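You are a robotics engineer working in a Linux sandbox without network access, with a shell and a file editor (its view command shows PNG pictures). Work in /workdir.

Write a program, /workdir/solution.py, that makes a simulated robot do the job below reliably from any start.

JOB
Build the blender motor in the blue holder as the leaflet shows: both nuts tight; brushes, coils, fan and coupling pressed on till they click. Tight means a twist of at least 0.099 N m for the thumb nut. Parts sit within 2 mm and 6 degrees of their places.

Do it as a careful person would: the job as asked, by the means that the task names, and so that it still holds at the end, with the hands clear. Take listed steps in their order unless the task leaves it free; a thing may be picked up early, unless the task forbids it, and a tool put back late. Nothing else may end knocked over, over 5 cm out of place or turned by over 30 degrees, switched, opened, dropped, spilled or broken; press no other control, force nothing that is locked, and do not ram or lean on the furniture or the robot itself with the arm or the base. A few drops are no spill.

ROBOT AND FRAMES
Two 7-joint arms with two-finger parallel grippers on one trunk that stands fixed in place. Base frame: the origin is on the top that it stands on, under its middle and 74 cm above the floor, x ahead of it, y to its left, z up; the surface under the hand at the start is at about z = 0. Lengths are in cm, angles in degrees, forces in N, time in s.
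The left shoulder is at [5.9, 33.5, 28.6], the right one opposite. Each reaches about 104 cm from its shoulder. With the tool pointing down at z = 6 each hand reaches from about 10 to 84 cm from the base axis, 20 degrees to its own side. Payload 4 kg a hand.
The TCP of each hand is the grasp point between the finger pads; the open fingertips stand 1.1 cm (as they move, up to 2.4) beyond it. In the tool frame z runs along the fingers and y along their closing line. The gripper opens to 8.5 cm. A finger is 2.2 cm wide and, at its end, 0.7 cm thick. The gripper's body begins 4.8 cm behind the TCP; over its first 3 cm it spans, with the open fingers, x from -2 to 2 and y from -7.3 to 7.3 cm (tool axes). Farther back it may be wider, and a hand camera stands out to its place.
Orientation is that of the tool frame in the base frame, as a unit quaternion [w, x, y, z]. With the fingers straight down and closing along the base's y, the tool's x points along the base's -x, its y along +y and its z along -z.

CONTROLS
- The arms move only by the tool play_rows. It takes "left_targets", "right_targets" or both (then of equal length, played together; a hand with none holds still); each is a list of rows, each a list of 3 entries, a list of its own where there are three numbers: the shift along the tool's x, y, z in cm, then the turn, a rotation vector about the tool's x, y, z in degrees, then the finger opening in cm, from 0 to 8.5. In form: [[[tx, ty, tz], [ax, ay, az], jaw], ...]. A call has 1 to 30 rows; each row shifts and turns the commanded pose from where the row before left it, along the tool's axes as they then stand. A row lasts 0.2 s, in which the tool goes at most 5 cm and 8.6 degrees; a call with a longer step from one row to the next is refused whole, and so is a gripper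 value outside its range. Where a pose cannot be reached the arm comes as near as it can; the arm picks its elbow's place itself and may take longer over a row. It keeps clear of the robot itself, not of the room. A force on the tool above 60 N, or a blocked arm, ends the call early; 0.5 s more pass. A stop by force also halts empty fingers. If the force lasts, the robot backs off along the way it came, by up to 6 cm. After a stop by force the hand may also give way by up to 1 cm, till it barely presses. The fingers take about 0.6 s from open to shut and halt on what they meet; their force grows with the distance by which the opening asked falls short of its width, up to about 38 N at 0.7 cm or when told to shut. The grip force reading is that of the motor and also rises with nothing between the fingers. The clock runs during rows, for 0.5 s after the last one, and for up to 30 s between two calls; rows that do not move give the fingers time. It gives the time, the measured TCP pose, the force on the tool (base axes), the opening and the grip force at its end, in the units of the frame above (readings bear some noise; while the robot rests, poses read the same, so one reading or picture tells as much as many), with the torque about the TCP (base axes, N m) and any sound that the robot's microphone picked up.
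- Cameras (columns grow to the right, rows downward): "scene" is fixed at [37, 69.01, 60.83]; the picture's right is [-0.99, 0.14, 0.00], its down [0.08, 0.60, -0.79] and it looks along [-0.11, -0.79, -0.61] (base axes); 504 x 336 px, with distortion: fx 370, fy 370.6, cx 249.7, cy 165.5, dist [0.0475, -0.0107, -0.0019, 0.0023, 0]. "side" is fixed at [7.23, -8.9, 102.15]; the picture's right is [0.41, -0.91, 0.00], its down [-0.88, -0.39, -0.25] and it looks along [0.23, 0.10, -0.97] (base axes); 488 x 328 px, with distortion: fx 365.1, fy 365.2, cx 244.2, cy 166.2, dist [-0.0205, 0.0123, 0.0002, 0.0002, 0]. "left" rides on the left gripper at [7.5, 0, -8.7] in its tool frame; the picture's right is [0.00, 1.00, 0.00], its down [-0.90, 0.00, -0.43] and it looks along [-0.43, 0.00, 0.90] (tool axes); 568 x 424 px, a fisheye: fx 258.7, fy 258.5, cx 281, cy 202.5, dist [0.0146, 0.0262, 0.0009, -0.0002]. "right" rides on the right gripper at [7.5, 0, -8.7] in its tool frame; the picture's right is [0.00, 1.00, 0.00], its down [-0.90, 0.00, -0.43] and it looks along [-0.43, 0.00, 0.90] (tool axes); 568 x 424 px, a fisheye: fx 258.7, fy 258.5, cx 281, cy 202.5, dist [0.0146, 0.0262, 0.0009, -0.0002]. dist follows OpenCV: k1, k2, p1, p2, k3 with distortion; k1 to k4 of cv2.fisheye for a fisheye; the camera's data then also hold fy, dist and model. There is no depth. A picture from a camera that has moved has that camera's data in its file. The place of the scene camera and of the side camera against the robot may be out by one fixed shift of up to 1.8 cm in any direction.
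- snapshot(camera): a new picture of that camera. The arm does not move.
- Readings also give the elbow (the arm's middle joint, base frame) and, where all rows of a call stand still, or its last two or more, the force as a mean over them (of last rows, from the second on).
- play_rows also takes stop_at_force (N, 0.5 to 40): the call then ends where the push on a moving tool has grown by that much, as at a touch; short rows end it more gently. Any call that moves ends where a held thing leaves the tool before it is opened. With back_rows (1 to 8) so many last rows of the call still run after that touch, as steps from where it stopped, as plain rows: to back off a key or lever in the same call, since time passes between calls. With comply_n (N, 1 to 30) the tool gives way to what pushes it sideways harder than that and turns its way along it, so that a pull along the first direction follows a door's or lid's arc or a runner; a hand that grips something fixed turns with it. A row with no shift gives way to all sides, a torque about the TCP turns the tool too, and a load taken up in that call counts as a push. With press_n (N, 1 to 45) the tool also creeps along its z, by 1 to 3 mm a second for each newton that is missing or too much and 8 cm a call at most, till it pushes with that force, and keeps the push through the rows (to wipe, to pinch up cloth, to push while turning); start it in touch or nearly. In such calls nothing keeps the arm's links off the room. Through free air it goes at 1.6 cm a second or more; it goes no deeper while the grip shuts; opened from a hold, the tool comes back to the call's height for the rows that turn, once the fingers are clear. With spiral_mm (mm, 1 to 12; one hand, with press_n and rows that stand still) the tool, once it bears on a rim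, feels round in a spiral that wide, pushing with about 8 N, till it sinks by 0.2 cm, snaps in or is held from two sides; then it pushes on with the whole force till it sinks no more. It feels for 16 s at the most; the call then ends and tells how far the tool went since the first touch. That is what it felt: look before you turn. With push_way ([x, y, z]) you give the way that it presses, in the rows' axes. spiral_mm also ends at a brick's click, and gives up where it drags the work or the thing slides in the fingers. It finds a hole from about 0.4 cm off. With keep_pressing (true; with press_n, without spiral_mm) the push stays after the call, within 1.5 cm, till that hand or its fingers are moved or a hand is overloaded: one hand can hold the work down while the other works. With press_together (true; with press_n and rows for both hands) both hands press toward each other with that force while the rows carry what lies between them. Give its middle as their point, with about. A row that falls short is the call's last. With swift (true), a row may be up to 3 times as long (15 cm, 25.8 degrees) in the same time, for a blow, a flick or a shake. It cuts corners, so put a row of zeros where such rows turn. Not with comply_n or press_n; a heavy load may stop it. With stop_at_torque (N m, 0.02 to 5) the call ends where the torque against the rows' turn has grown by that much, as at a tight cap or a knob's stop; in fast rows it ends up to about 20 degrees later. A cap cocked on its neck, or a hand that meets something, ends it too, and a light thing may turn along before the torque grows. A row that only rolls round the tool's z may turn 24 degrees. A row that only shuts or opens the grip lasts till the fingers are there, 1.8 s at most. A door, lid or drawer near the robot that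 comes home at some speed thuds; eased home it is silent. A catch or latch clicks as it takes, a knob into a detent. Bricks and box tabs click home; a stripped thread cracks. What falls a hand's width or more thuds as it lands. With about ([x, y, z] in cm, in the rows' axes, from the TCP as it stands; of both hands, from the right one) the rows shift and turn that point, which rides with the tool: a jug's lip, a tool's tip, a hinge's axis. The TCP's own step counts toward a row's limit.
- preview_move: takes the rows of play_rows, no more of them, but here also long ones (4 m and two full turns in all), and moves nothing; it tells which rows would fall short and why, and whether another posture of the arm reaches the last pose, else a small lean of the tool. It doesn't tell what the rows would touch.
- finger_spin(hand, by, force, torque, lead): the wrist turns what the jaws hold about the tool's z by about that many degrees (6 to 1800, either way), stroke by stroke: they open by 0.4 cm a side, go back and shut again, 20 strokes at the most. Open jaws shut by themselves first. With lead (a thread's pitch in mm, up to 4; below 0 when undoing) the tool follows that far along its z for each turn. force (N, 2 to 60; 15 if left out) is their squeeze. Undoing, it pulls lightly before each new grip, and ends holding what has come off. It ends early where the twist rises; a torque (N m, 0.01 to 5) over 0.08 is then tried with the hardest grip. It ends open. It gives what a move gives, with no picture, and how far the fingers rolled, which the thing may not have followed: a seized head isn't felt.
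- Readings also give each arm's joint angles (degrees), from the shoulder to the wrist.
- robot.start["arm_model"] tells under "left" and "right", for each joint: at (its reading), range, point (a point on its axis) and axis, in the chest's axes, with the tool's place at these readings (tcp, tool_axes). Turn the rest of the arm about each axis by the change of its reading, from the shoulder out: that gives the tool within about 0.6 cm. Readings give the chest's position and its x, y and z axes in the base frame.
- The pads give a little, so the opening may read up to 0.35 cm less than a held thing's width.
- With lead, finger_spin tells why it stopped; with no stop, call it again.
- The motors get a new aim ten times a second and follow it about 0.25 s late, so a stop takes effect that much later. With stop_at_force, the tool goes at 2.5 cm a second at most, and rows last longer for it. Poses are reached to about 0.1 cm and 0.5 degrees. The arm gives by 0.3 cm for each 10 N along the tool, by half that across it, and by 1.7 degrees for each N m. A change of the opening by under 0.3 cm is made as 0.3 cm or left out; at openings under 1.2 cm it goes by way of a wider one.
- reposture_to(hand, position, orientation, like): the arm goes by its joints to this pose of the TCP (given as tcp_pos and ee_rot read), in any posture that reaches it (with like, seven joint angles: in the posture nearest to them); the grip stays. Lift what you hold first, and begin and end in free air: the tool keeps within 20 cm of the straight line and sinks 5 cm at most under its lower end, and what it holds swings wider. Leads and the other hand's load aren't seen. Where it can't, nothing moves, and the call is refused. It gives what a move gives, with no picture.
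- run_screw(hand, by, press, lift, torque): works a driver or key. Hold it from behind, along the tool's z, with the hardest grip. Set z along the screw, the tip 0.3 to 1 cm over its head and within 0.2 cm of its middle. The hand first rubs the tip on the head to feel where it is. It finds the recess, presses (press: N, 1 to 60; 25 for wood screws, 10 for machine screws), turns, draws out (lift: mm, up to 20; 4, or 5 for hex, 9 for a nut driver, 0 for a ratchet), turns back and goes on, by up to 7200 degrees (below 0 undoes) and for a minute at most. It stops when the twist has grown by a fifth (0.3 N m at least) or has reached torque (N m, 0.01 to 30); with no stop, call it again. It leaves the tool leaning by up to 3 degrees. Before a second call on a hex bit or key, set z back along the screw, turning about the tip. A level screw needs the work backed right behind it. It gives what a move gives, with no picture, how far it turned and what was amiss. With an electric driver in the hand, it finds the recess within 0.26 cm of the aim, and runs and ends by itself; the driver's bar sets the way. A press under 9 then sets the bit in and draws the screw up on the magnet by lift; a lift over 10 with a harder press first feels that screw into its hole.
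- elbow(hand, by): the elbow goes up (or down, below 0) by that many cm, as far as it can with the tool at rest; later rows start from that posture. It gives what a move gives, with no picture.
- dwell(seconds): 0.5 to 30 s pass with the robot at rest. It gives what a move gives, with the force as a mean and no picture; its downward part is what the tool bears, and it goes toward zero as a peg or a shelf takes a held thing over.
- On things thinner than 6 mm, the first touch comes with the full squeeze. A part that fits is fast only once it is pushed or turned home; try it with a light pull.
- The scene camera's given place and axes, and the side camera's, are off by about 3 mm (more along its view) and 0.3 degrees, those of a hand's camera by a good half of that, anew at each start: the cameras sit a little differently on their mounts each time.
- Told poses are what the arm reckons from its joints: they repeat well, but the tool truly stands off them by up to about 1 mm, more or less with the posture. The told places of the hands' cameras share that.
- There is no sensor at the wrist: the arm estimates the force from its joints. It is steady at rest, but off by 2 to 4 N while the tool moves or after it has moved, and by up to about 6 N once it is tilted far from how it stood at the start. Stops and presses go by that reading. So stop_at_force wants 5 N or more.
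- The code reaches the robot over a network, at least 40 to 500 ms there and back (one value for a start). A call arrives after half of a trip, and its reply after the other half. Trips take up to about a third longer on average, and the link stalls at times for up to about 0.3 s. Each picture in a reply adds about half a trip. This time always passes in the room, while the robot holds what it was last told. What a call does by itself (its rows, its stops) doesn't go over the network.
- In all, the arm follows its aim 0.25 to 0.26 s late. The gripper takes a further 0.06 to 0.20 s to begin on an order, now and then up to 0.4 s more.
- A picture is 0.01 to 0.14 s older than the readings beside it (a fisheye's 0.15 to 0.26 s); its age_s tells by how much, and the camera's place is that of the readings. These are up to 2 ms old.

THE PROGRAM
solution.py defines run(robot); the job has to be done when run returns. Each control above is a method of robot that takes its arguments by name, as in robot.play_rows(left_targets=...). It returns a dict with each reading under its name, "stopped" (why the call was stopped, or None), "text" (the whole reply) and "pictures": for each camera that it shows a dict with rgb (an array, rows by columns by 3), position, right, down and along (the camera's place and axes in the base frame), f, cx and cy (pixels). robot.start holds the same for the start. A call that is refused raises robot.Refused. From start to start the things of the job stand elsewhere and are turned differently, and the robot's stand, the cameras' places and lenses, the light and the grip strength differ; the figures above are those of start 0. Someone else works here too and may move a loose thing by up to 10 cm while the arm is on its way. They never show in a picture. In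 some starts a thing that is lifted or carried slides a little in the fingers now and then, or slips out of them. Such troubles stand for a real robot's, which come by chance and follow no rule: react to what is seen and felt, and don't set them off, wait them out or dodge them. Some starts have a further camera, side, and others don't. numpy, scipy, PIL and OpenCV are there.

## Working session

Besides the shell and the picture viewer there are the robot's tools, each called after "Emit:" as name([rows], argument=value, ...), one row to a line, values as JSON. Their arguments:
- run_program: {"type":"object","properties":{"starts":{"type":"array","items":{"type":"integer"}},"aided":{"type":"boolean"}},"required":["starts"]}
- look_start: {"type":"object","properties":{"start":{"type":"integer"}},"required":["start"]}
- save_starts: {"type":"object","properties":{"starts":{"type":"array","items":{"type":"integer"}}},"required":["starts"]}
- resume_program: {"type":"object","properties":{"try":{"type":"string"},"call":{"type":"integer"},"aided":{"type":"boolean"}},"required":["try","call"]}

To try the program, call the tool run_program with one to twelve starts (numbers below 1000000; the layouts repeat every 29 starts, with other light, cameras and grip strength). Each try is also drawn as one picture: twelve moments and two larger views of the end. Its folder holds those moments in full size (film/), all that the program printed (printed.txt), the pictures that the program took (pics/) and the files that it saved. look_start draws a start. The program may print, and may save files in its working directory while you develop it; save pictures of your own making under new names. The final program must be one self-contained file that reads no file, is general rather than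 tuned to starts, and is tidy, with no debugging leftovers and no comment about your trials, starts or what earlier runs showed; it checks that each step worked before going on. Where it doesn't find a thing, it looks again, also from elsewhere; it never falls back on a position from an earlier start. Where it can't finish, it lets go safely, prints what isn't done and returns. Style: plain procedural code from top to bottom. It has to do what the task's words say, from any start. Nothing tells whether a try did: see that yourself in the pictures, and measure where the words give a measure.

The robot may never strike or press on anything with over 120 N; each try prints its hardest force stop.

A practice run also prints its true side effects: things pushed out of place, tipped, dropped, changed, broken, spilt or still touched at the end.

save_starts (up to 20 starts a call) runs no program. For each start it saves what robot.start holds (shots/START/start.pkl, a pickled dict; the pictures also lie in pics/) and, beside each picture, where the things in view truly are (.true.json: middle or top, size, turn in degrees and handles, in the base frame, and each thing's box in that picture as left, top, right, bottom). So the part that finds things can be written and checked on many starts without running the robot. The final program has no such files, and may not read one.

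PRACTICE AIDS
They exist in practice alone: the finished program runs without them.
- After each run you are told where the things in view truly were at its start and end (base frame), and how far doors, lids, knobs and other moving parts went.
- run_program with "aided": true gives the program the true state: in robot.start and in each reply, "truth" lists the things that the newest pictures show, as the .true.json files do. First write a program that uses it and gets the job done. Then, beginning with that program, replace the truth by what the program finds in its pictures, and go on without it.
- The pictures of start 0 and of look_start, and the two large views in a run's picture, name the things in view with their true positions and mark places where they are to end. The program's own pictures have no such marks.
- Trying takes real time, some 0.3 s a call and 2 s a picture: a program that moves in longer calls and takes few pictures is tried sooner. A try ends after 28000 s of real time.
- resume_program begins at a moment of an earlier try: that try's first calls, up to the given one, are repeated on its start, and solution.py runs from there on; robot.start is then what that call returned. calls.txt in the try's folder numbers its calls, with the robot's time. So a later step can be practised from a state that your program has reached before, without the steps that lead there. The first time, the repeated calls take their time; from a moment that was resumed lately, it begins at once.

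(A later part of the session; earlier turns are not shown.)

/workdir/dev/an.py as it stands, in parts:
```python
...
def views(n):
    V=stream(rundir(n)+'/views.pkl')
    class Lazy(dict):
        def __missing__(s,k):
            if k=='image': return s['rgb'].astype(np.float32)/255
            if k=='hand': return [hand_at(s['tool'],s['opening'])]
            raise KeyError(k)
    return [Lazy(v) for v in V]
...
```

```bash
cd /workdir/dev; cat m7_grasp.py m8_look.py
```

```text
# ---------------------------------------------------------------- choosing a grip
# A grip is the frame between two faces of a part, with y along the closing line; the width there; and half the faces' size.

def across(width, breadth, bottom, top, yaw=0):
    return turn(Z, yaw) @ shift(z=(bottom + top) / 2), width, breadth, (top - bottom) / 2


def end_to_end(length, radius, x=0.0):
    return shift(x, 0, length / 2) @ turn(X, 90), length, radius, radius


# A part's first grip is the one to fit it with.
GRIPS = {
    'bearing': [across(2.1, 0, 0, 0.75), end_to_end(0.75, 0.7)],
    'long spacer': [across(1.14, 0, 0, 2.0), end_to_end(2.0, 0.4)],
    'short spacer': [across(1.12, 0, 0, 1.0), end_to_end(1.0, 0.4)],
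    'stator': [across(4.7, 1.0, 1.4, 3.4), across(5.6, 0, 1.4, 3.4, 90)],
    'rotor': [across(0.8, 0, 7.9, 9.85), across(2.86, 0, 2.4, 5.1)],
    'plate': [across(5.63, 0, 0, 0.4, 9), across(5.63, 0, 0, 0.4, 99)],      # on two of its rim's facets
    'brush': [across(1.2, 0.7, 0.5, 1.58, 90), across(1.68, 0.4, 0.7, 1.5), end_to_end(1.58, 0.25)],
    'bridge': [across(5.6, 0.7, 1.4, 1.9), across(5.76, 0, 0.4, 1.9, 90), end_to_end(1.9, 0.5, STUD)],
    'nut': [across(1.32, 0, 0.3, 1.4), end_to_end(1.4, 0.3)],
    'coil': [across(1.2, 0, 0.5, 2.08), end_to_end(2.08, 0.18)],
    'fan': [across(4.4, 0, 0, 1.0)],
    'coupling': [across(2.0, 0, 0, 1.05), end_to_end(1.83, 0.6)],
}
TILTS = sorted({wrap(quarter + sign * tilt) for quarter in (0, 90, 180, 270) for sign in (1, -1) for tilt in (0, 12, 22, 30, 38, 45)})
OFFSETS = (0, -0.2, 0.2, -0.45, 0.45, -0.75, 0.75)
PLAY = 0.9          # by how much the fingers stand wider than a part that they go round
DROPS = (0, 0.35, 0.7)      # how high over the mat a part is let go where the fingertips would touch first
BACK_OFF = 6.0      # how far from a part the hand begins its approach


def twins(kind):
    """The turns that leave a part looking the same."""
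    return np.array([turn(Z, yaw) for yaw in range(0, 360, 180 if kind in TWO_FOLD else 30 if kind == 'fan' else 15)])


@lru_cache(None)
def holds(kind, number, tilt, offset):
    """The tool's poses in the part's frame, from a deep bite to a shallow one, each with the share of the faces that it covers."""
    centre, width, breadth, height = GRIPS[kind][number]
    sideways, up = np.meshgrid(np.linspace(-breadth, breadth, 5), np.linspace(-height, height, 15))
    points = apply(inverse(turn(Y, tilt) @ DOWN), np.column_stack([sideways.ravel(), 0 * up.ravel(), up.ravel()]))[:, [0, 2, 1]]
    options = []
    for bite in np.arange(min(points[:, 1].max(), 1.2) + 0.36, -0.8, -0.12):
        pad = np.array(box(1.1, 1.75, -1, 1, DARK, offset, bite - 1.75, radius=0.5))
        covered = np.clip(-prism_depths(pad, points) / 0.25, 0, 1).mean()
        hold = centre @ turn(Y, tilt) @ DOWN @ shift(offset, 0, bite - fingertips(width))
        hand = hand_at(hold, width + 0.3)
        if covered > 0.25 and gap(hand['shape'], apply(inverse(hand['pose']), SHAPES[kind]['skin'])).min() > 0:
            options.append((hold, covered))
    return options


def approach(pose):
    return [pose @ shift(z=-BACK_OFF), pose]


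def hand_fits(pose, widths, things):
    """Whether the fingers can get to this pose at the wider opening, and close there to the narrower one."""
    checks = ((0, widths[0]), (0, widths[1] + 0.2), (1, widths[1] + 0.2), (2.5, widths[1]), (BACK_OFF, widths[1]))
    return all(clearance(hand_at(pose @ shift(z=-back), width), things, 0.11) > 0.1 for back, width in checks)


def reachable(places, hold, most_lean):
    """Of a part's places, those where the tool, at this hold, points down and closes most nearly level; and how far it leans."""
    slopes = (places @ hold)[:, 2, :3]
    leans = np.degrees(np.arccos(np.clip(-slopes[:, 2], -1, 1)))
    usable = (leans < most_lean) & (np.abs(slopes[:, 1]) < 0.6)
    usable &= np.abs(slopes[:, 1]) < np.abs(slopes[usable, 1]).min(initial=1) + 0.1
    return places[usable], leans[usable].min(initial=np.inf)


def failures(hand, pose):
    """How often something has gone wrong when the hand made for about this pose."""
    return sum(hand == who and distance(pose, where) < 3 and np.linalg.norm(rotation_between(pose, where)) < 20 for who, where in world['failed'])


def best_stance(hand, places, options, widths, things, bound):
    """Of the places of a part, the cheapest for the hand to hold it at: its cost, the place and the deepest hold that fits."""
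    stances = [best_posture(hand, approach(place @ options[0][0])) for place in places]
    best = bound, None, None
    for index in np.argsort([strain for strain, _ in stances]):
        (strain, joints), place = stances[index], places[index]
        strain += 4 * failures(hand, place @ options[0][0])
        if (strain + 4 * (1 - options[0][1]) < best[0] and min(arm_clearance(hand, angles) for angles in joints) > 1
                and hand_fits(place @ options[-1][0], widths, things)):
            depth = next(depth for depth, (hold, _) in enumerate(options) if hand_fits(place @ hold, widths, things))
            best = min(best, (strain + 4 * (1 - options[depth][1]), place, depth), key=lambda stance: stance[0])
    return best


def plan_move(part, goals, numbers, most_lean=61, offsets=OFFSETS, play=PLAY, skews=(0,)):
    """The best way to take the part from where it lies to one of the goals with one of the grips, or None.

    A skew is a turn that the closing fingers give to the part.
    """
    kind, things, centre, ways = part['kind'], standing(part), frame(middle(part)), []
    poses = np.concatenate([centre @ turn(Z, skew) @ inverse(centre) @ part['pose'] @ twins(kind) for skew in skews])
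    if kind in EITHER_WAY_UP and part['pose'][2, 2] < 0.5:
        poses = np.concatenate([poses, poses @ frame(part['shape']['middle']) @ turn(X, 180) @ frame(-part['shape']['middle'])])
    for number, tilt in product(numbers, TILTS) if len(goals) else ():
        direction, width = GRIPS[kind][number][0] @ turn(Y, tilt) @ DOWN, GRIPS[kind][number][1]
        (starts, first_lean), (ends, last_lean) = reachable(poses, direction, 61), reachable(np.array(goals), direction, most_lean)
        for offset in offsets if len(starts) and len(ends) else ():
            options = [(hold, covered) for hold, covered in holds(kind, number, tilt, offset)
                       if min(lowest(hand_at(places[0] @ hold, width)) for places in (starts, ends)) > 0.1]
            if options:
                ways.append((number + (first_lean + last_lean) / 12 + abs(offset), starts, ends, options, (width, width + play), (number, tilt, offset)))
    best, plan = 30.0, None
    for (cost, starts, ends, options, widths, dbg), hand in product(sorted(ways, key=lambda way: way[0]), HANDS):
        least = 4 * (1 - options[0][1])
        if cost + 2 * least < best:
            first, start, depth = best_stance(hand, starts, options, widths, things, best - cost - least)
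            if start is not None:
                second, goal, shallower = best_stance(hand, ends, options[depth:], widths, things, best - cost - first)
                if goal is not None:
                    best = cost + first + second
                    plan = {'cost': best, 'hand': hand, 'twin': inverse(part['pose']) @ start, 'goal': goal,
                            'hold': options[depth + shallower][0], 'widths': widths}
                    plan['dbg'] = (best, *dbg, options[depth + shallower][1], play)  #dbg
    log('plan', kind, plan and (plan['hand'], np.array(plan['dbg']), 'to', plan['goal'][:3, 3].round(0), plan['goal'][2, :3].round(1)))  #dbg
    return plan


def easy_to_turn(part, place, things):
    """Whether a part that lies at this place can be reached with the tool leaning halfway toward its top."""
    toward_top = heading(place[:3, 2] if abs(place[2, 2]) < 0.5 else place[:3, 0])
    pose = frame(apply(place, part['shape']['middle'])) @ turn(Z, toward_top) @ turn(Y, 52) @ DOWN @ shift(z=-3.8)
    stances = [(hand, *best_posture(hand, approach(pose))) for hand in HANDS]
    return (any(strain < 2 and arm_clearance(hand, joints[0]) > 3 for hand, strain, joints in stances)
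            and all(clearance(hand_at(there, 3), things) > 0.4 for there in approach(pose)))


def room_round(spots, things):
    """How far spots are from the things; the bulky ones want a wider berth."""
    return np.min([gap(thing['shape'], apply(inverse(thing['pose']), spots)) - 4 * (thing['kind'] in BULKY) for thing in things], 0)


def free_places(part, attitude):
    """Poses in an attitude on the bare mat, with much room round them and near both the part and the holder."""
    spots, things = bench_grid(3, 1).reshape(-1, 3), standing(part)
    spots = spots[(np.abs(spots[:, :2] - [45, 0]) < [27, 40]).all(1)]
    room = room_round(spots, things)
    detour = sum(np.linalg.norm(spots - middle(thing), axis=1) for thing in (part, world['holder']))
    costs, places = np.where(room > part['shape']['reach'] + 2, 0.15 * detour - np.minimum(room, 8), np.inf), []
    resting = laid_down(part['kind'], attitude)
    while len(places) < 36 and costs.min() < np.inf:
        spot = spots[costs.argmin()]
        turned = [shift(*spot[:2]) @ turn(Z, yaw) @ resting for yaw in range(0, 360, 30)]
        places += [place for place in turned if attitude[2, 2] > 0.2 or easy_to_turn(part, place, things)]
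        costs[np.linalg.norm(spots - spot, axis=1) < 10] = np.inf
    return places


def upright_places(part):
    """Where a part can be stood upright: the rotor in its stand, the others on the mat."""
    if part['kind'] == 'rotor':
        return list(world['stand']['pose'] @ shift(*CONTENTS['stand'][0][1:]) @ twins('rotor'))
    return free_places(part, np.eye(4))


def plan_regrip(part):
    """A move after which the part is easier to fit: stood upright, else turned toward that, else taken to where there is room."""
    kind, up = part['kind'], part['pose'][2, :3]

    def best_plan(places, drops=DROPS, **options):
        plans = [(plan_move(part, [shift(z=drop) @ place for place in places], range(len(GRIPS[kind])), **options), drop) for drop in drops]
        return min([(plan['cost'] + 5 * drop, drop, plan) for plan, drop in plans if plan], default=[None])[-1]

    plan = best_plan(upright_places(part), DROPS[:1] if kind in ('brush', 'coil', 'rotor', 'nut', 'long spacer') else DROPS)
    # The bridge and the fan cannot be laid on their sides: they are leant far enough to tip over the right way.
    for lean in (55, 65, 75) if kind in ('bridge', 'fan') else (90,):
        if plan is None and angle(up, Z) > lean + 15:
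            plan = best_plan([place for sign in (1, -1) for place in free_places(part, turn(X if kind == 'bridge' else Y, sign * lean))])
    if plan is None:
        attitudes = [attitude @ turn(Z, yaw) for attitude in ATTITUDES[kind] for yaw in (0, 180)]
        places = free_places(part, max(attitudes, key=lambda attitude: attitude[2, :3] @ up))
        plan = best_plan(places) or best_plan(places, DROPS[1:2], play=0.4, skews=(0, 8, -8, 16, -16))
    return plan


def ways_out(part):
    """The free, level ways along which a part can be dragged, first those that lead to most room and toward the holder."""
    things, ways = standing(part), []
    for yaw in range(0, 360, 30):
        steps = np.arange(0.5, 2.5 * part['shape']['reach'], 0.5)[:, None] * turn(Z, yaw)[:3, 0]
        room = [clearance({**part, 'pose': frame(step + 0.25 * Z) @ part['pose']}, things, 0.1) for step in [0 * Z, *steps]]
        ways += [step for index, step in enumerate(steps) if index > 1 and min(room[:index + 2]) > room[0] - 0.1]
    round_it = np.array([radius * turn(Z, yaw)[:3, 0] for radius in part['shape']['reach'] + np.arange(0, 2.1, 0.5) for yaw in range(0, 360, 15)])
    centre = np.append(middle(part)[:2], lowest(part) + 0.7)
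    return sorted(ways, key=lambda way: 50 * np.mean(room_round(centre + way + round_it, things) < 0.3)
                  + 0.3 * np.linalg.norm(centre + way - middle(world['holder'])))


def plan_drag(part, ways):
    """A hand, the pose at which its closed fingertips stand just over a part, and the first of the ways that it can go from there; or None."""
    skin, things = apply(part['pose'], part['shape']['skin']), standing(part)
    top = np.append(middle(part)[:2], skin[np.linalg.norm((skin - middle(part))[:, :2], axis=1) < 1.4, 2].max())
    poses = [frame(top + 0.3 * Z) @ turn(Z, yaw) @ turn(Y, lean) @ DOWN @ shift(z=-fingertips(0) - lean / 100)
             for yaw, lean in product(range(0, 360, 30), (0, 20, -20, 40, -40))]
    for way in ways[:8]:
        options = [(hand, pose, *best_posture(hand, approach(pose) + [frame(way) @ pose])) for hand, pose in product(HANDS, poses)]
        for hand, pose, strain, joints in sorted(options, key=lambda option: option[2] + 0.1 * angle(option[1][:3, 2], -Z) + 4 * failures(*option[:2])):
            if (strain < np.inf and min(arm_clearance(hand, angles) for angles in joints) > 1
                    and all(hand_fits(frame(share * way - 0.3 * Z) @ pose, (0, 0), things) for share in (0, 0.5, 1))):
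                log('plan drag', part['kind'], hand, way, pose[:3, 2], pose[:3, 0])  #dbg
                return hand, pose, way
    return None


# ---------------------------------------------------------------- looking for things

# Two sets of stations from which to survey the bench: ahead, aside, height, and the tool's tilt and turn.
STATIONS = [[(20, 22, 36, 0, 0), (36, 14, 36, 0, 0), (54, 22, 36, 0, 0), (70, 14, 36, 25, 0)],
            [(20, 38, 34, 0, 90), (24, 12, 30, 0, 180), (44, 34, 32, 0, 90), (44, 4, 30, 0, 180), (64, 30, 32, 15, 90), (72, 6, 30, 30, 0)]]
SEEN = 0.38         # the share of a thing's edges that must match for it to count as seen
SURE = 0.56         # the same, where nothing else speaks for it


def survey(stations):
    """Views of the whole bench, first the left hand's and then the right hand's."""
    views = []
    for hand in HANDS:
        set_jaw(hand, 8.5)
        for ahead, aside, height, tilt, yaw in stations:
            with suppress(Trouble):
                travel(hand, [shift(ahead, aside * SIDE[hand], height) @ turn(Y, -tilt) @ turn(Z, 180 - yaw * SIDE[hand]) @ DOWN])
            views.append(look(hand))
    return views


def refit(thing, views, slack, reach=8):
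    """Corrects a thing's pose if its edges show in the views. Returns whether they do."""
    pose, quality = fit(thing['shape'], thing['pose'], views, slack, standing(thing), reach)
    if quality < 0.52:
        farther, match = fit(thing['shape'], thing['pose'], views, 2.5 * np.array(slack), standing(thing), 2 * reach)
        log('   wider', thing['kind'], quality, match, (farther - pose)[:3, 3])  #dbg
        if match > max(quality + 0.08, 0.48):
            pose, quality = farther, match
    log('fit', thing['kind'], [v['id'] for v in views], pose[:3, 3], 'moved', (pose - thing['pose'])[:3, 3], rotation_between(thing['pose'], pose), 'q', quality)  #dbg
    if quality > SEEN:
        for part in world['things'] if thing['kind'] == 'holder' else ():
            if 'place' in part:
                part['pose'] = pose @ part['place']
        thing['pose'] = pose
    return quality > SEEN


def usual_slack(part):
    return [0.15, 0.15, 0, 0, 0, 4] if np.abs(part['pose'][2, :3]).max() > 0.999 else [0.15] * 3 + [3] * 3


def find_fixtures(views):
    """Finds the leaflet, the trays, the stand and the holder, and the parts that stand in them."""
    for kind in CONTENTS:
        pose, quality = find_fixture(kind, views)
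        if quality < SEEN:
            views += survey(STATIONS[1])
            pose, quality = find_fixture(kind, views)
        if quality < 0.8 * SEEN:
            raise Stuck('the %s was not found' % kind)
        world[kind] = new_thing(kind, pose)
        world['things'].append(world[kind])
        if kind == 'leaflet':
            foot = pose @ inverse(LEANING)
            for view in views:
                view['unblocked'] = unblocked(view, [world[kind]])
            world['things'].append(new_thing('backdrop', frame(foot[:3, 3]) @ turn(Z, 90 * round(heading(foot[:3, 0]) / 90))))
        for name, *place in CONTENTS[kind]:
            part = new_thing(name, pose @ shift(*place))
            world['things' if refit(part, views, [0.35, 0.35, 0, 0, 0, 2 * (name in TWO_FOLD)], 6) else 'lost'].append(part)


def vantage(spot, depths):
    """A hand, and three poses of it from which its camera sees a spot closely and from different sides."""
    options, things = [], standing()
    for hand, depth, yaw, tilt in product(HANDS, depths, range(0, 360, 30), (0, 20, -20, 35)):
        poses = [frame(spot) @ turn(Z, yaw) @ turn(Y, tilt) @ DOWN @ frame(-world['mount'][hand][:3, 3] - depth * np.array(way))
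                 for way in ((-0.4, 0.5, 1), (0.15, 0, 1.1), (-0.4, -0.5, 1))]
        strain, joints = best_posture(hand, poses)
        options.append((strain + 0.4 * depth + 0.05 * abs(tilt), hand, poses, joints))
    best = 99, None, []
    for cost, hand, poses, joints in sorted(options, key=lambda option: option[0]):
        if cost >= best[0]:
            break
        cost += 4 * sum(hidden(spot[None] + 0.5 * Z, (pose @ world['mount'][hand])[:3, 3], things)[0] for pose in poses)
        if cost < best[0] and all(clearance(hand_at(pose, 8.5), things) > 1.2 and arm_clearance(hand, angles) > 1 for pose, angles in zip(poses, joints)):
            best = cost, hand, poses
    log('vantage', spot, best[:2])  #dbg
    return best[1:]


def views_of(spot, depths=(15, 20, 26, 33)):
    """Views of a spot from different sides, as far as a hand gets there."""
    (hand, poses), views = vantage(spot, depths), []
    for index in range(len(poses)):
        with suppress(Trouble):
            set_jaw(hand, 8.5)
            travel(hand, poses[index:])
            views.append(look(hand))
    for thing in standing():
        if thing['kind'] not in BULKY and 'place' not in thing and gap(thing['shape'], apply(inverse(thing['pose']), spot)) < 3:
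            refit(thing, views, [0.15, 0.15, 0, 0, 0, 0.5], 6)
    return views


def two_views(hand):
    """Views from a little to the side, if there is room, and from where the tool stands."""
    here, views = world['aim'][hand], []
    for back, side in product((0, 3, 6, 9), (4, -4)):
        behind, aside = here @ shift(z=-back), here @ shift(0, side, -back)
        if best_posture(hand, [here, aside])[0] < np.inf and line_is_clear(hand, behind, aside, 0.5, 0.5):
            way = [behind] if back else []
            for pose in way + [aside]:
                glide(hand, pose)
            views.append(look(hand))
            for pose in way + [here]:
                glide(hand, pose)
            break
    return views + [look(hand)]


def all_in_place(views, *but):
    """Whether the loose parts that should show well in the views do. Those that don't are forgotten."""
    gone = []
    for part in loose(*but):
        skin = apply(part['pose'], part['shape']['skin'][::9])
        near = [view for view in views if distance(view['pose'], part['pose']) < 30 and in_picture(view, middle(part))
                and hidden(skin, view['pose'][:3, 3], standing(part) + view['hand']).mean() < 0.4]
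        if near and not refit(part, near, usual_slack(part), 5):
            gone.append(part)
    for part in gone:
        forget(part)
    return not gone


def missing():
    """The kinds of which a part is not accounted for."""
    return list(Counter(step[0] for step in STEPS) - Counter(thing['kind'] for thing in world['things']))


def inspect(spot, views, guess=None):
    """Notes the missing part that close views show at a spot, if they show one."""
    log_inspect(missing(), spot, views)  #dbg
    part = recognise(missing(), spot, views, guess) if views else None
    log('inspect', spot, part and (part['kind'], middle(part), part['pose'][2, :3], np.array(part['dbg'])))  #dbg
    if part is not None:
        world['things'].append(part)


def follow_up(views, centre=0 * Z, radius=np.inf):
    """Inspects the spots round a centre where the views show something like a missing part, but none twice."""
    for kind in missing() if views else ():
        for spot in [spot for spot in likely_spots(kind, views) if np.linalg.norm(spot - centre) < radius][:7]:
            if kind in missing() and all(np.linalg.norm((spot - other)[:2]) > 1.2 for other in world['inspected']):
                world['inspected'].append(spot)
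                inspect(spot, views_of(spot))


def search_near():
    """Looks for each lost part where it was last seen, and round there."""
    while world['lost']:
        part = world['lost'].pop()
        spot = middle({**part, 'pose': part['goal']} if over_goal(part) else part)
        if not over_goal(part) and clearance(part, standing()) > 0.5:
            spot[2] = floor_height(spot, standing()) + 1
        if part['kind'] in missing():
            inspect(spot, views_of(spot), part)
        if part['kind'] in missing():
            follow_up(views_of(spot, (28, 33)), spot, 16)


def search_bench(kind):
    """Looks all over the bench for a missing part: first at new spots only, and then at all."""
    for _ in range(2):
        for stations in STATIONS:
            follow_up(survey(stations))
            if kind not in missing():
                return
        world['inspected'] = []
```

```bash
cd /workdir/dev; cat m9_job.py; cat d_log.py
```

```text
# ---------------------------------------------------------------- handling parts

# Where round its aim a hole is felt for: along the fingers' faces, and across them.
PROBES = [(0, 0), (0.11, 0), (-0.11, 0), (0.05, 0.1), (-0.05, -0.1), (-0.05, 0.1), (0.05, -0.1),
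          (0.18, 0.1), (-0.18, -0.1), (-0.18, 0.1), (0.18, -0.1), (0, 0.2), (0, -0.2)]
PRESSES = (12, 18, 24, 30, 35, 40, 45)      # N, with which a part is pressed in turn till it clicks
STROKE = 70         # how far the fingers turn a nut at a time; the shaft leaves room for no more
TWIST = 0.13        # N m, which a nut must bear to count as tight


def check_grip(hand, view):
    """Follows the held part if the view shows that it has slid down in the fingers."""
    part = world['held'][hand]
    pose = view['tool'] @ part['in hand']
    lower, quality = fit(part['shape'], pose, [view], [0.03, 0.03, 0.3, 1, 1, 0.3], standing(), 14)
    drop, pixels = (pose - lower)[2, 3], np.diff([project(view, apply(where, part['shape']['middle'])) for where in (pose, lower)], axis=0)
    log('slid?', (lower - pose)[:3, 3], pixels, quality)  #dbg
    log_grip(hand, view, pose, quality)  #dbg
    if quality > SURE and drop > 0.1 and np.linalg.norm(pixels) > 1.6:
        part['pose'] = shift(z=-drop) @ pose
        part['in hand'] = inverse(view['tool']) @ part['pose']


def take(part, plan):
    """Picks a part up."""
    hand, (width, wide), hold = plan['hand'], plan['widths'], plan['twin'] @ plan['hold']
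    set_jaw(hand, wide)
    travel(hand, approach(part['pose'] @ hold))
    glide(hand, part['pose'] @ hold @ shift(z=1.5 - BACK_OFF))
    views = two_views(hand)
    if not refit(part, views, usual_slack(part)):
        forget(part)
        raise Trouble('the %s is not where it was' % part['kind'])
    if mistaken(part, views):
        raise Trouble('the %s lies otherwise than it seemed' % part['kind'])
    if not all_in_place(views, part):
        raise Trouble('something near the %s has moved' % part['kind'])
    glide(hand, part['pose'] @ hold @ shift(z=-3))
    reached = any(glide(hand, part['pose'] @ hold, stop_at_force=7) for _ in range(2))      # the force reading may stop it once in free air
    if reached:
        refit(part, views + [look(hand)], np.array(usual_slack(part)) / 2, 4)
        set_jaw(hand, 0)
    if not (reached and width - 0.5 < opening(hand) < width + 0.2):
        set_jaw(hand, wide)
        draw_back(hand, -tool(hand)[:3, 2], BACK_OFF)
        forget(part)
        raise Trouble('the fingers did not get hold of the %s' % part['kind'])
    # The closing fingers square the part up and centre it between them.
    off_aim = (inverse(tool(hand)) @ part['pose'] @ hold)[:3, 3] * [1, 0, 1]
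    part.update({'in hand': frame(off_aim) @ inverse(plan['hold']), 'width': width, 'wide': wide, 'clicked': False, 'pushes': 0})
    world['held'][hand], world['clicks'] = part, 0
    draw_back(hand, Z, 1.5)


def bring(hand, goal, host=None, short=0.0):
    """Lowers the held part to a goal, or to so much short of it. If the goal lies in a host, it follows where that is seen."""
    part, origin = world['held'][hand], host or {'pose': frame()}
    place, part['goal'] = inverse(origin['pose']) @ goal, goal

    def tool_at(height, aside=0 * Z):
        return frame(aside + height * Z) @ origin['pose'] @ place @ inverse(part['in hand'])

    mouth = next((height for height in np.arange(12, 0, -0.2) if clearance({**part, 'pose': shift(z=height) @ goal}, standing(), 0.2) < 0.15), 0) + 0.4
    tolerance = max(0.15, (mouth - short - 0.6) / 4) if host else 0.8
    # A brush comes in from the outside, so that it does not land on the commutator.
    outward = 0.4 * unit((goal - origin['pose'])[:3, 3] * [1, 1, 0]) * (host is not None and part['kind'] == 'brush')
    travel(hand, [tool_at(max(mouth + 2, 14 - goal[2, 3]) if host else 4, outward), tool_at(0)])
    for count in (1, 3, len(PROBES)):
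        glide(hand, tool_at(mouth + 0.9, outward))
        views = two_views(hand)
        check_grip(hand, views[-1])
        if host and not refit(host, views, [0.15, 0.15, 0, 0, 0, 0.5]):
            raise Trouble('the %s is not where it was' % host['kind'])
        glide(hand, tool_at(mouth, outward), stop_at_force=6)
        for along, across in PROBES[:count]:
            aside = along * np.cross(tool(hand)[:3, 1], Z) + across * tool(hand)[:3, 1]
            if aside.any() or outward.any():
                glide(hand, tool_at(mouth, aside), stop_at_force=6)
            glide(hand, tool_at(short, aside), 0.5, stop_at_force=5)
            if host and part['kind'] == 'coupling':
                # It binds as soon as it meets the shaft, so only a push shows whether it is going on.
                press(hand, PRESSES[:2])
            left = (part['pose'] - origin['pose'] @ place)[2, 3] - short
            log_truth(part)  #dbg
            log('left', (part['pose'] - origin['pose'] @ place)[:3, 3] - short * Z, 'mouth', mouth, along, across)  #dbg
            if left < tolerance:
                return
            glide(hand, tool_at(mouth, aside), 1.0)
    raise Trouble('the %s did not go in' % part['kind'])


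def press(hand, forces):
    """Presses straight down with one force after the other, till something clicks, and eases off.

    The arm gives way to the side under the load. That is made up for as the force grows, and undone in the end.
    """
    start, made_up = world['aim'][hand], np.zeros((2, 3))
    for force in forces:
        if not world['clicks']:
            now = tool(hand)
            back = np.array([((start - now)[:3, 3] * [1, 1, 0]) @ now[:3, :3], rotation_between(now, start)])
            play(hand, [back] + still(5), press_n=force, push_way=(-now[2, :3]).tolist())
            made_up += back
            if world['held'][hand]: log_truth(world['held'][hand])  #dbg
    play(hand, [-made_up / 2] * 2 + still(4), press_n=4, push_way=(-start[2, :3]).tolist())
    world['aim'][hand] = tool(hand)


def let_go(hand, expected, rise=0.0):
    """Opens the fingers, draws back and sees where the part has come to rest. Its height is known but for the rise."""
    part, world['held'][hand] = world['held'][hand], None
    log_truth(part)  #dbg
    set_jaw(hand, part['wide'] - 0.1)
    part['pose'] = expected
    draw_back(hand, -tool(hand)[:3, 2], 4)
    see_again(hand, part, rise)


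def see_again(hand, part, rise):
    """Looks where a part has come to rest, unless a click has told that."""
    if not part.get('clicked'):
        views = two_views(hand)
        if not refit(part, views, [0.08, 0.08, rise, 0, 0, 3] if rise else usual_slack(part)):
            forget(part)
        all_in_place(views, part)
    log_truth(part)  #dbg


def set_down(hand, goal):
    """Leaves the held part on the mat, or the rotor in its stand."""
    part = world['held'][hand]
    in_stand = part['kind'] == 'rotor' and goal[2, 2] > 0.9
    bring(hand, goal, world['stand'] if in_stand else None, 0.04)
    let_go(hand, goal if in_stand else shift(z=-lowest({**part, 'pose': goal})) @ goal)


def put_aside(hand):
    """Sets down what a hand is left holding: upright if that can be done, else lying, else on what is right under it."""
    part = world['held'][hand]
    hold, widths = inverse(part['in hand']), (part['width'], part['wide'])
    draw_back(hand, Z, 1.5)
    for attitude in ATTITUDES[part['kind']]:
        places = np.array(upright_places(part) if attitude[2, 2] > 0.9 else free_places(part, attitude)).reshape(-1, 1, 4, 4)
        places, _ = reachable((places @ twins(part['kind'])).reshape(-1, 4, 4), hold, 65)
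        for drop in DROPS + (1.1,):
            _, goal, _ = best_stance(hand, shift(z=drop) @ places, [(hold, 1)], widths, standing(), np.inf)
            if goal is not None:
                return set_down(hand, goal)
    glide(hand, shift(z=-lowest(part)) @ world['aim'][hand], 1.0, stop_at_force=5)
    let_go(hand, part['pose'])


def reach_over(part, tips, width, sweep=0):
    """Takes a hand over a part in the motor, its fingertips to the handiest of some poses that count from the part's foot."""
    def tool_at(tip):
        return frame(part['pose'][:3, 3], world['holder']['pose'][:3, :3]) @ tip @ shift(z=fingertips(width)) @ DOWN

    def route(tip):
        return approach(tool_at(tip)) + [tool_at(tip) @ turn(Z, yaw) for yaw in (sweep, 0, -sweep)]

    hand, tip = min(product(HANDS, tips), key=lambda option: best_posture(option[0], route(option[1]))[0]
                    + 50 * (not hand_fits(tool_at(option[1]), (width, width), standing(part))))
    set_jaw(hand, width)
    travel(hand, route(tip))
    glide(hand, tool_at(tip) @ shift(z=-3.5))
    if not refit(part, two_views(hand), [0.1, 0.1, 0.1, 0, 0, 0]):
        forget(part)
        raise Trouble('the %s is not where it was' % part['kind'])
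    if not glide(hand, tool_at(tip), stop_at_force=7):
        draw_back(hand, Z, 4)
        raise Trouble('the fingers met something over the %s' % part['kind'])
    return hand


def push_home(part, other):
    """Presses a part home with the fingertips. If it is a brush, the other one may click with it."""
    over = shift(z=part['shape']['skin'][:, 2].max() + 0.4)
    if part['kind'] == 'brush':
        # The plate rocks under one brush alone. So there is a finger on each, and the one on this brush is a little lower.
        side = np.sign(apply(inverse(world['holder']['pose']), middle(part))[1])
        hand = reach_over(part, [over @ shift(y=-side * SLOT) @ turn(X, -side * 2.5) @ turn(Z, yaw) for yaw in (0, 180)], 3.1)
    else:
        hand = reach_over(part, [over @ turn(Z, yaw) for yaw in range(0, 360, 90)], 1.3 if part['kind'] in ('fan', 'bearing') else 0)
    world['clicks'] = 0
    press(hand, PRESSES if part['kind'] in CLICKING else (8,))
    part['clicked'], part['pushes'] = world['clicks'] > 0, part.get('pushes', 0) + 1
    if other is not None and world['clicks'] > 1:
        other['clicked'] = True
    draw_back(hand, Z, 3)
    see_again(hand, part, 0.2)


def drag(part, goal):
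    """Drags a part that the fingers cannot go round with their closed tips: into its pocket if it lies on the rim, else to more room."""
    plan = plan_drag(part, [(goal - part['pose'])[:3, 3] * [1, 1, 0]] if distance(part['pose'], goal) < 1.2 else ways_out(part))
    if plan:
        hand, pose, way = plan
        set_jaw(hand, 0)
        travel(hand, approach(pose))
        glide(hand, pose, stop_at_force=7)
        count, down = int(np.linalg.norm(way) / 0.3) + 1, (-pose[2, :3]).tolist()
        play(hand, still(5), press_n=6, push_way=down)
        log_truth(part)  #dbg
        play(hand, [(way @ pose[:3, :3] / count, (0, 0, 0))] * count + still(2), press_n=6, push_way=down)
        world['aim'][hand], part['pose'] = tool(hand), frame(way) @ part['pose']
        log_truth(part)  #dbg
        draw_back(hand, Z, 3)
        log_truth(part)  #dbg


def tighten(nut):
    """Screws a nut down till it has twice running borne the twist, and ends with a stroke as hard as the fingers can make it."""
    seat = (world['holder']['pose'] - nut['pose'])[2, 3] + 9.0
    hand = reach_over(nut, [shift(z=max(seat + 0.9, 0.4)) @ turn(Z, yaw) for yaw in (0, 180)], 2.1, STROKE / 2)
    middle_of_stroke, stops = world['aim'][hand], 0

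    def stroke(torque):
        glide(hand, middle_of_stroke @ turn(Z, -STROKE / 2))
        reply = act('finger_spin', hand=hand, by=STROKE, force=38, torque=torque, lead=0.8)
        log_truth(nut)  #dbg
        world['aim'][hand] = tool(hand)
        return 'twist' in str(reply['stopped'])

    for _ in range(45):
        stops = stops + 1 if stroke(TWIST) else 0
        if stops == 2:
            stroke(2 * TWIST)
            break
    nut['tight'], nut['pose'] = stops == 2, shift(z=seat) @ nut['pose']
    glide(hand, middle_of_stroke)
    draw_back(hand, Z, 3)
    see_again(hand, nut, 0.2)


# ---------------------------------------------------------------- the job

def shift_part(part):
    """Moves a part to where it is easier to take. Returns whether there is a way."""
    plan = plan_regrip(part)
    if plan:
        take(part, plan)
        set_down(plan['hand'], plan['goal'])
    return bool(plan)


def fit_part(part, place, short):
    """Takes an upright part to its place in the motor. Returns whether there is a way."""
    kind, holder = part['kind'], world['holder']
    above = shift(z=0 if kind in CLICKING else short)
    plan = plan_move(part, holder['pose'] @ above @ place @ twins(kind), [0], 33)
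    if plan:
        hand, place = plan['hand'], inverse(holder['pose'] @ above) @ plan['goal']
        take(part, plan)
        bring(hand, holder['pose'] @ above @ place, holder, short - above[2, 3])
        if kind in CLICKING and kind != 'brush':
            press(hand, PRESSES)
            log('pressed', (part['pose'] - holder['pose'] @ place)[:3, 3], world['clicks'])  #dbg
        part['clicked'], seat = kind in CLICKING and world['clicks'] > 0, holder['pose'] @ place
        stays_up = kind in CLICKING + ('nut',) and not part['clicked']
        let_go(hand, shift(z=stays_up * max((part['pose'] - seat)[2, 3], 0)) @ seat, 0.2)
    return bool(plan)


def in_the_way(part, *but):
    """The loose parts that lie on this part, or in the holder."""
    return [other for other in loose(part, *but) if np.linalg.norm((middle(other) - middle(world['holder']))[:2]) < 5
            or (separation(other, part) < 0.15 and middle(other)[2] > middle(part)[2])]


def occupant(kind, place):
    """The part of this kind that stands at a place in the motor or just over it, or None."""
    for part in standing():
        x, y, z = (inverse(world['holder']['pose'] @ place) @ part['pose'])[:3, 3]
        if part['kind'] == kind and part['pose'][2, 2] > 0.94 and np.hypot(x, y) < 0.4 and -0.5 < z < 1.1:
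            return part
    return None


def fetch(kind, place, short, *but):
    """Does the next thing that brings a loose part of this kind nearer to a place in the motor."""
    if not any(part['kind'] == kind for part in loose(*but)):
        search_bench(kind)
    parts, goal = [part for part in loose(*but) if part['kind'] == kind], world['holder']['pose'] @ place
    if not parts:
        raise Stuck('no %s was found' % kind)
    part = min(parts, key=lambda part: distance(part['pose'], goal) - 100 * part['pose'][2, 2])
    neighbours = [other for other in sorted(loose(part, *but), key=lambda other: separation(other, part)) if separation(other, part) < 6]
    if not (any(shift_part(other) for other in in_the_way(part, *but)) or (part['pose'][2, 2] > 0.94 and fit_part(part, place, short))
            or shift_part(part) or any(shift_part(other) for other in neighbours)):
        drag(part, goal)
        forget(part)
        raise Trouble('there is no way to take the %s' % kind)


def seated(part, goal):
    """Whether a part has clicked, or else is down at its goal and has been tightened or pushed as its kind needs."""
    pushes = 2 if part['kind'] in CLICKING else int(part['kind'] == 'bearing')
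    worked = part.get('tight') if part['kind'] == 'nut' else part.get('pushes', 0) >= pushes
    return part.get('clicked') or (worked and (part['pose'] - goal)[2, 3] < 0.3)


def advance(kind, place, short):
    """Does the next thing that a step of the leaflet needs. Returns whether the step is done."""
    for hand in HANDS:
        if world['held'][hand] is not None:
            put_aside(hand)
    search_near()
    goal, part = world['holder']['pose'] @ place, occupant(kind, place)
    other = occupant(kind, turn(Z, 180) @ place) if kind == 'brush' else None
    if part is None:
        fetch(kind, place, short, other)
    elif seated(part, goal):
        part['pose'] = frame(goal[:3, 3], part['pose'][:3, :3])
        part['place'] = inverse(world['holder']['pose']) @ part['pose']
        return True
    elif kind == 'nut':
        tighten(part)
    elif kind == 'brush' and other is None:
        fetch(kind, turn(Z, 180) @ place, short, part)
    elif kind in CLICKING + ('bearing',) and part.get('pushes', 0) < 2:
        push_home(part, other)
    else:
        fetch(kind, place, short, other)
    return False


def build_step(kind, position, short):
    """Fits one part, and tries again if something goes wrong."""
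    troubles = Counter()
    for attempt in range(25):
        log('=== step', kind, attempt, 'call', CALLS[0]); save(kind, position)  #dbg
        try:
            if advance(kind, shift(*position), short):
                return
        except (Trouble, world['robot'].Refused) as trouble:
            log('TROUBLE', trouble)  #dbg
            world['failed'].append(world['errand'])
            troubles[str(trouble)] += 1
            if troubles[str(trouble)] == 6:
                raise Stuck(trouble)
    raise Stuck('the %s did not stay in its place' % kind)


def begin(robot):
    """Raises the hands and finds the things on the bench."""
    world.update(robot=robot, reading=robot.start, things=[new_thing('trunk', frame())], lost=[], inspected=[], failed=[], clicks=0,
                 held=dict.fromkeys(HANDS), jaw=dict.fromkeys(HANDS, 8.5))
    world['aim'] = {hand: tool(hand) for hand in HANDS}
    world['mount'] = {hand: inverse(tool(hand)) @ camera_pose(robot.start['pictures'][hand]) for hand in HANDS}
    for hand in HANDS:
        glide(hand, raised(hand, tool(hand), 42), 4.0)
    views = survey(STATIONS[0])
    calibrate('left', views[:len(STATIONS[0])])
    calibrate('right', views[len(STATIONS[0]):])
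    find_fixtures(views)
    search_near()
    follow_up(views)
    if missing():
        follow_up(survey(STATIONS[1]))


def run(robot):
    steps, faults = list(STEPS), []
    try:
        begin(robot)
        while steps:
            build_step(*steps[0])
            steps.pop(0)
    except Stuck as reason:
        faults = [str(reason)] + ['the %s is not fitted' % kind for kind, _, _ in steps]
    for hand in HANDS:
        with suppress(Trouble):
            if world['held'][hand] is not None:
                put_aside(hand)
        with suppress(Trouble):
            park(hand)
    faults += ['the %s did not click' % part['kind'] for part in world['things'] if 'place' in part and part['kind'] in CLICKING and not part.get('clicked')]
    print('Not done: ' + '; '.join(faults) if faults else 'The motor is built.')
import pickle, time, builtins
np.set_printoptions(precision=2, suppress=True, linewidth=200)
LOG = open('log.txt', 'w')
VIEWS = []
def log(*a): builtins.print(*[round(float(x), 3) if isinstance(x, (float, np.floating)) else x for x in a], file=LOG, flush=True)
CALLS = [0]
def log_act(control, arguments, reply):
    CALLS[0] += 1
    LAST_TRUTH[0] = reply.get('truth', [])
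    hand = arguments.get('hand') or ('left' if 'left_targets' in arguments else 'right')
    extra = {k: (np.round(v, 2).tolist() if isinstance(v, (list, float)) else v) for k, v in arguments.items() if not k.endswith('_targets') and k not in ('hand', 'position', 'orientation', 'like')}
    rows = arguments.get(hand + '_targets', [])
    notes = [l for l in reply['text'].split('\n') if l and 'joints allow' not in l and not l.startswith('stops so far') and not any(l.startswith(k) for k in ('clock', 'left_', 'right_', 'chest'))]
    log('   .', CALLS[0], 't%.0f' % reply['clock'], control[:4], hand[0], len(rows), extra or '', np.array(reply[hand + '_tcp_pos']), 'F', np.round(reply[hand + '_ft_force'], 0), 'w', reply[hand + '_gripper_width'], reply[hand + '_finger_force'],
        np.round(reply[hand + '_joint angles']).astype(int) if control == 'reposture_to' else '', reply['stopped'] or '', ' | '.join(notes))
def log_view(hand, view):
    CALLS[0] += 1
    view['id'] = len(VIEWS)
    VIEWS.append(view['id'])
    v = {k: view[k] for k in ('pose', 'focal', 'centre', 'dist', 'tool', 'id')}
    v['rgb'] = (view['image'] * 255).round().astype(np.uint8); v['opening'] = opening(hand); v['side'] = hand
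    v['things'] = [(t['kind'], t['pose']) for t in world['things']]
    with open('views.pkl', 'ab') as f: pickle.dump(v, f)
    log('   . view', view['id'], hand)
def things_from_truth(T):
    names = {'wound stator': 'stator', 'wound rotor': 'rotor', 'brush plate': 'plate', 'bridge bracket': 'bridge', 'shaft bearing': 'bearing', 'long spacer': 'long spacer', 'short spacer': 'short spacer', 'thumb nut': 'nut', 'carbon brush': 'brush', 'choke coil': 'coil'}
    out = []
    for t in T:
        k = names[t['name']]
        pose = frame(t['centre']) @ turn(Z, t['yaw']) @ turn(Y, t['tilt']) @ frame(-SHAPES[k]['middle'])
        if t['tilt'] == 0: pose[2, 3] = t['foot_top_z'][0]
        out.append(new_thing(k, pose))
    return out


def save(kind, place):
    d = {k: v for k, v in world.items() if k not in ('robot', 'reading')}
    shapes = [(t, t.pop('shape')) for t in world['things'] + world['lost']]
    pickle.dump((d, kind, place, len(VIEWS)), open('world%d.pkl' % CALLS[0], 'wb'))
    for t, shape in shapes: t['shape'] = shape


def restore(robot, fn):
    d, kind, place, _ = pickle.load(open(fn, 'rb'))
    world.update(d, robot=robot, reading=robot.start)
    for t in world['things'] + world['lost']: t['shape'] = SHAPES[t['kind']]
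    CALLS[0] = int(fn.split('world')[-1][:-4])
    return kind, place


def log_inspect(kinds, spot, views):
    with open('inspect.pkl', 'ab') as f: pickle.dump((kinds, spot, [v['id'] for v in views], [(t['kind'], t['pose']) for t in standing()]), f)


def true_of(part, T):
    T = [t for t in T if part['kind'].split()[-1] in t['name']]
    return min(T, key=lambda t: np.linalg.norm(t['centre'] - middle(part))) if T else None


def log_truth(part):
    t = true_of(part, LAST_TRUTH[0])
    u = [u for u in LAST_TRUTH[0] if u['name'] == {'brush': 'brush plate', 'coil': 'bridge bracket'}.get(part['kind'], 'wound stator') and t and np.linalg.norm(np.subtract(u['centre'], t['centre'])[:2]) < 4]
    if t: log('truth', t['name'], 'off', t['centre'] - middle(part), 'tilt', t['tilt'], 'yaw', t['yaw'], 'z', t['foot_top_z'], *(('| host', np.subtract(t['centre'], u[0]['centre']) @ world['holder']['pose'][:3, :3], 'tilt', u[0]['tilt'], u[0]['foot_top_z']) if u else ()))


def log_grip(hand, view, pose, quality):
    part, axes = world['held'][hand], view['tool'][:3, :3]
    old = view['tool'] @ part['in hand']; m = part['shape']['middle']
    wide, q = fit(part['shape'], old, [view], [0.25, 0.03, 0.25, 0.3, 4, 0.3], standing(), 12, axes)
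    t = true_of(part, LAST_TRUTH[0])
    log('grip', part['kind'], view['id'], 'moved', (apply(pose, m) - apply(old, m)) @ axes, 'q', quality, '| wide', (apply(wide, m) - apply(old, m)) @ axes, (old[:3, :3] @ rotation_between(old, wide)) @ axes, 'q', q,
        *(('| true', (t['centre'] - apply(old, m)) @ axes, t['tilt']) if t else ()))


LAST_TRUTH = [[]]


def log_seat(part, views, place):
    name = {'brush': 'plate', 'coil': 'bridge'}.get(part['kind'])
    for seat in [t for t in world['things'] if t['kind'] == name and 'place' in t and place[2, 3] > 5]:
        H = world['holder']['pose']
        pose, q = fit(seat['shape'], seat['pose'], views, [0.08, 0.08, 0.01, 3 if name == 'plate' else 0.2, 0.2, 1], standing(seat), 6, H[:3, :3])
        spot = apply(inverse(seat['pose']) @ H, place[:3, 3] + 0.5 * Z)
        t = true_of(seat, LAST_TRUTH[0])
        log('seat', name, (apply(pose, spot) - apply(seat['pose'], spot)) @ H[:3, :3], (seat['pose'][:3, :3] @ rotation_between(seat['pose'], pose)) @ H[:3, :3], 'q', q, *(('true', (t['centre'] - middle(seat)) @ H[:3, :3], t['tilt']) if t else ()), 'tool x', views[-1]['tool'][:3, 0] @ H[:3, :3])
```

```bash
cd /workdir/dev; cat an.py; grep -n -E "^fixture" ../runs/036_start254/log.txt | cut -c1-200; ls ../runs/036_start254 | head -30; grep -h -E "^fixture" ../runs/03[345]_start*/log.txt | awk '{k=$2; if($2=="blue"||$2=="white")k=$2" "$3; print k, $NF}' | sort -k1,1 -k2,2n -k3,3n | awk '{a[$1]=a[$1]" "$NF} END{for(k in a)print k, a[k]}'
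```

```text
import os,sys
_d='/workdir/dev/'
exec(''.join(open(f).read() for f in sorted(__import__('glob').glob(_d+'m[0-9]*_*.py')))+open(_d+'dbg.py').read())
def log(*a): pass
def stream(fn):
    out=[]
    with open(fn,'rb') as f:
        while True:
            try: out.append(pickle.load(f))
            except EOFError: return out
def rundir(n): return f'/workdir/runs/{n}' if os.path.isdir(f'/workdir/runs/{n}') else sorted(glob.glob(f'/workdir/runs/{n}*'))[-1]
def views(n):
    V=stream(rundir(n)+'/views.pkl')
    class Lazy(dict):
        def __missing__(s,k):
            if k=='image': return s['rgb'].astype(np.float32)/255
            if k=='hand': return [hand_at(s['tool'],s['opening'])]
            raise KeyError(k)
    return [Lazy(v) for v in V]
def full(v): return {**v,'image':v['image'],'hand':v['hand']}
def fits(n): return stream(rundir(n)+'/fits.pkl')
def survey(n):
    V=[full(v) for v in views(n)]; T,M=pickle.load(open(rundir(n)+'/truth.pkl','rb'))
    for v in V: v['pose']=v['tool']@M[v['side']]
    return V
NAMES={'wound stator':'stator','wound rotor':'rotor','brush plate':'plate','bridge bracket':'bridge','shaft bearing':'bearing','long spacer':'long spacer','short spacer':'short spacer','thumb nut':'nut','carbon brush':'brush','choke coil':'coil'}
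def truth(start):
    out=[]
    for f in sorted(glob.glob(f'/workdir/shots/{start%29}/pics/*.true.json')):
        d=json.load(open(f)); d=d if isinstance(d,list) else d['things']
        for t in d:
            if t['name'] in NAMES and not any(t['name']==u['name'] and t['centre']==u['centre'] for u in out): out.append(t)
    return out
def true_things(start):
    T=truth(start); tp=lambda t: shift(t['centre'][0],t['centre'][1],t['foot_top_z'][0])@turn(Z,t['yaw'])
    out=[new_thing(NAMES[t['name']],tp(t)) for t in T if NAMES[t['name']] not in('brush','coil')]
    g=lambda k:[t['pose'] for t in out if t['kind']==k]
    WT=g('stator')[0]@shift(5,4.75,-0.4); L=g('long spacer'); BT=max(L,key=lambda p:p[:3,3]@L[0][:3,1])@shift(z=-0.4)
    return out+[new_thing('white tray',WT),new_thing('blue tray',BT),new_thing('stand',g('rotor')[0]@shift(z=-0.7)),new_thing('fan',WT@shift(5,4.75,0.4)),new_thing('coupling',BT@shift(6.45,6.15,0.4))]
MN='HOLE DARK BRASS COPPER RED ORANGE BROWN IRON STEEL WHITE CREAM BLUE SKY MAT'.split()

def inspections(n):
    V=views(n); S=stream(rundir(n)+'/inspect.pkl')
    class Seq:
        def __len__(s): return len(S)
        def __getitem__(s,k):
            kinds,spot,ids,things=S[k]
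            vs=[full(V[i]) for i in ids]; T=[new_thing(k,p) for k,p in things]
            for v in vs: v['unblocked']=unblocked(v,[t for t in T if t['kind']=='leaflet'])
            return kinds,spot,vs,T
    return Seq()
49:fixture leaflet 1.281 [ 39.6 -19.4] 160.0 -> [ 39.47 -19.48  -0.  ] 160.29 q 0.173
110:fixture leaflet 1.32 [ 36.  -18.2] 180.0 -> [ 34.98 -18.38  -0.  ] -179.068 q 0.365
111:fixture blue tray 2.018 [19.2  1. ] 180.0 -> [18.92  1.36 -0.  ] -179.358 q 0.505
123:fixture white tray 2.133 [72.6  2.8] 164.0 -> [72.96  3.23 -0.  ] 164.507 q 0.524
129:fixture stand 1.575 [ 45.6 -11. ] 168.0 -> [ 45.74 -11.15   0.  ] 170.694 q 0.451
132:fixture holder 1.664 [45.   5.2] 0.0 -> [44.9   5.15 -0.  ] -0.004 q 0.529
calls.txt
film
film.png
inspect.pkl
log.txt
pics
printed.txt
solution.py
views.pkl
stand  0.468 0.494 0.502 0.506 0.522 0.524 0.527 0.53 0.534 0.562 0.583 0.585 0.589 0.59 0.594 0.595 0.6 0.613 0.615 0.629 0.63 0.631 0.642 0.644 0.649 0.65 0.652 0.671 0.673 0.684 0.69 0.693 0.703 0.723 0.727 0.738
white  0.522 0.542 0.59 0.617 0.627 0.628 0.641 0.643 0.645 0.648 0.648 0.651 0.653 0.659 0.667 0.667 0.668 0.67 0.676 0.68 0.682 0.682 0.691 0.7 0.705 0.706 0.708 0.709 0.716 0.722 0.731 0.749 0.751 0.763 0.787 0.812
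leaflet  0.186 0.37 0.486 0.532 0.541 0.572 0.572 0.581 0.589 0.593 0.601 0.602 0.606 0.615 0.623 0.624 0.632 0.636 0.637 0.642 0.643 0.644 0.651 0.654 0.655 0.658 0.663 0.664 0.664 0.665 0.678 0.686 0.689 0.69 0.702 0.707 0.725
holder  0.538 0.561 0.568 0.605 0.607 0.608 0.615 0.618 0.623 0.624 0.627 0.632 0.632 0.634 0.642 0.653 0.658 0.663 0.671 0.675 0.676 0.678 0.682 0.684 0.684 0.696 0.698 0.706 0.706 0.716 0.717 0.717 0.723 0.728 0.731
blue  0.477 0.51 0.595 0.597 0.609 0.648 0.649 0.653 0.662 0.669 0.673 0.677 0.689 0.69 0.69 0.696 0.701 0.708 0.709 0.717 0.739 0.74 0.74 0.742 0.757 0.759 0.761 0.766 0.771 0.772 0.782 0.786 0.796 0.801 0.804 0.812
```

```bash
cd /workdir/dev; cat dbg.py | head -60; cat > /tmp/s1.py <<'E'
exec(open('/workdir/dev/an.py').read())
V=views('036_start254')
im=[V[i]['rgb'] for i in range(8)]
g=np.vstack([np.hstack(im[:4]),np.hstack(im[4:])])
cv2.imwrite('/tmp/v.png',cv2.resize(g,None,fx=0.8,fy=0.8,interpolation=cv2.INTER_AREA)[...,::-1])
E
python3 /tmp/s1.py
```

```text
import pickle, numpy as np, cv2, sys, json, glob
np.set_printoptions(precision=3, suppress=True, linewidth=170)
def mkview(pic, fix=None):
    return {'image': pic['rgb'].astype(np.float32)/255, 'pose': camera_pose(pic) if fix is None else camera_pose(pic) @ fix, 'focal': np.array([pic['f'], pic['fy']]), 'centre': np.array([pic['cx'], pic['cy']]), 'dist': pic['dist'], 'hand': []}
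def overlay(view, things, P=None, size=None, n=400, others=(), gamma=0.8, text=''):
    if P is None: P = middle(things[0])
    if size is None: size = 2.5 * things[0]['shape']['reach']
    c = view['pose'][:3, 3]; d = unit(P - c)
    r = unit(np.cross(view['pose'][:3, 1], d)); dn = np.cross(d, r)
    if dn[2] > 0.05: r, dn = -r, -dn
    g = (np.arange(n) - (n - 1) / 2) / n * size
    im = sample(view['image'], project(view, P + g[None, :, None] * r + g[:, None, None] * dn))
    im = (np.clip(im, 0, 1)[:, :, ::-1] ** gamma * 255).astype(np.uint8).copy()
    D = np.linalg.norm(P - c)
    for t in things:
        e = visible_edges(t['shape'], t['pose'], view, list(others) + [u for u in things if u is not t])
        q = apply(t['pose'], e[:, :3]) - c; q = q * (D / (q @ d))[:, None]
        for a, b in zip(q @ r, q @ dn):
            cv2.circle(im, (int(round((a / size * n + (n - 1) / 2) * 16)), int(round((b / size * n + (n - 1) / 2) * 16))), 14, (255, 0, 255), -1, cv2.LINE_AA, 4)
    cv2.putText(im, text, (3, 14), 0, 0.45, (0, 255, 255), 1, cv2.LINE_AA)
    return im
def sheet(ims, cols, fn='/tmp/v.png'):
    ims = list(ims)
    while len(ims) % cols: ims.append(ims[0] * 0)
    cv2.imwrite(fn, np.vstack([np.hstack(ims[i:i + cols]) for i in range(0, len(ims), cols)]))
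```

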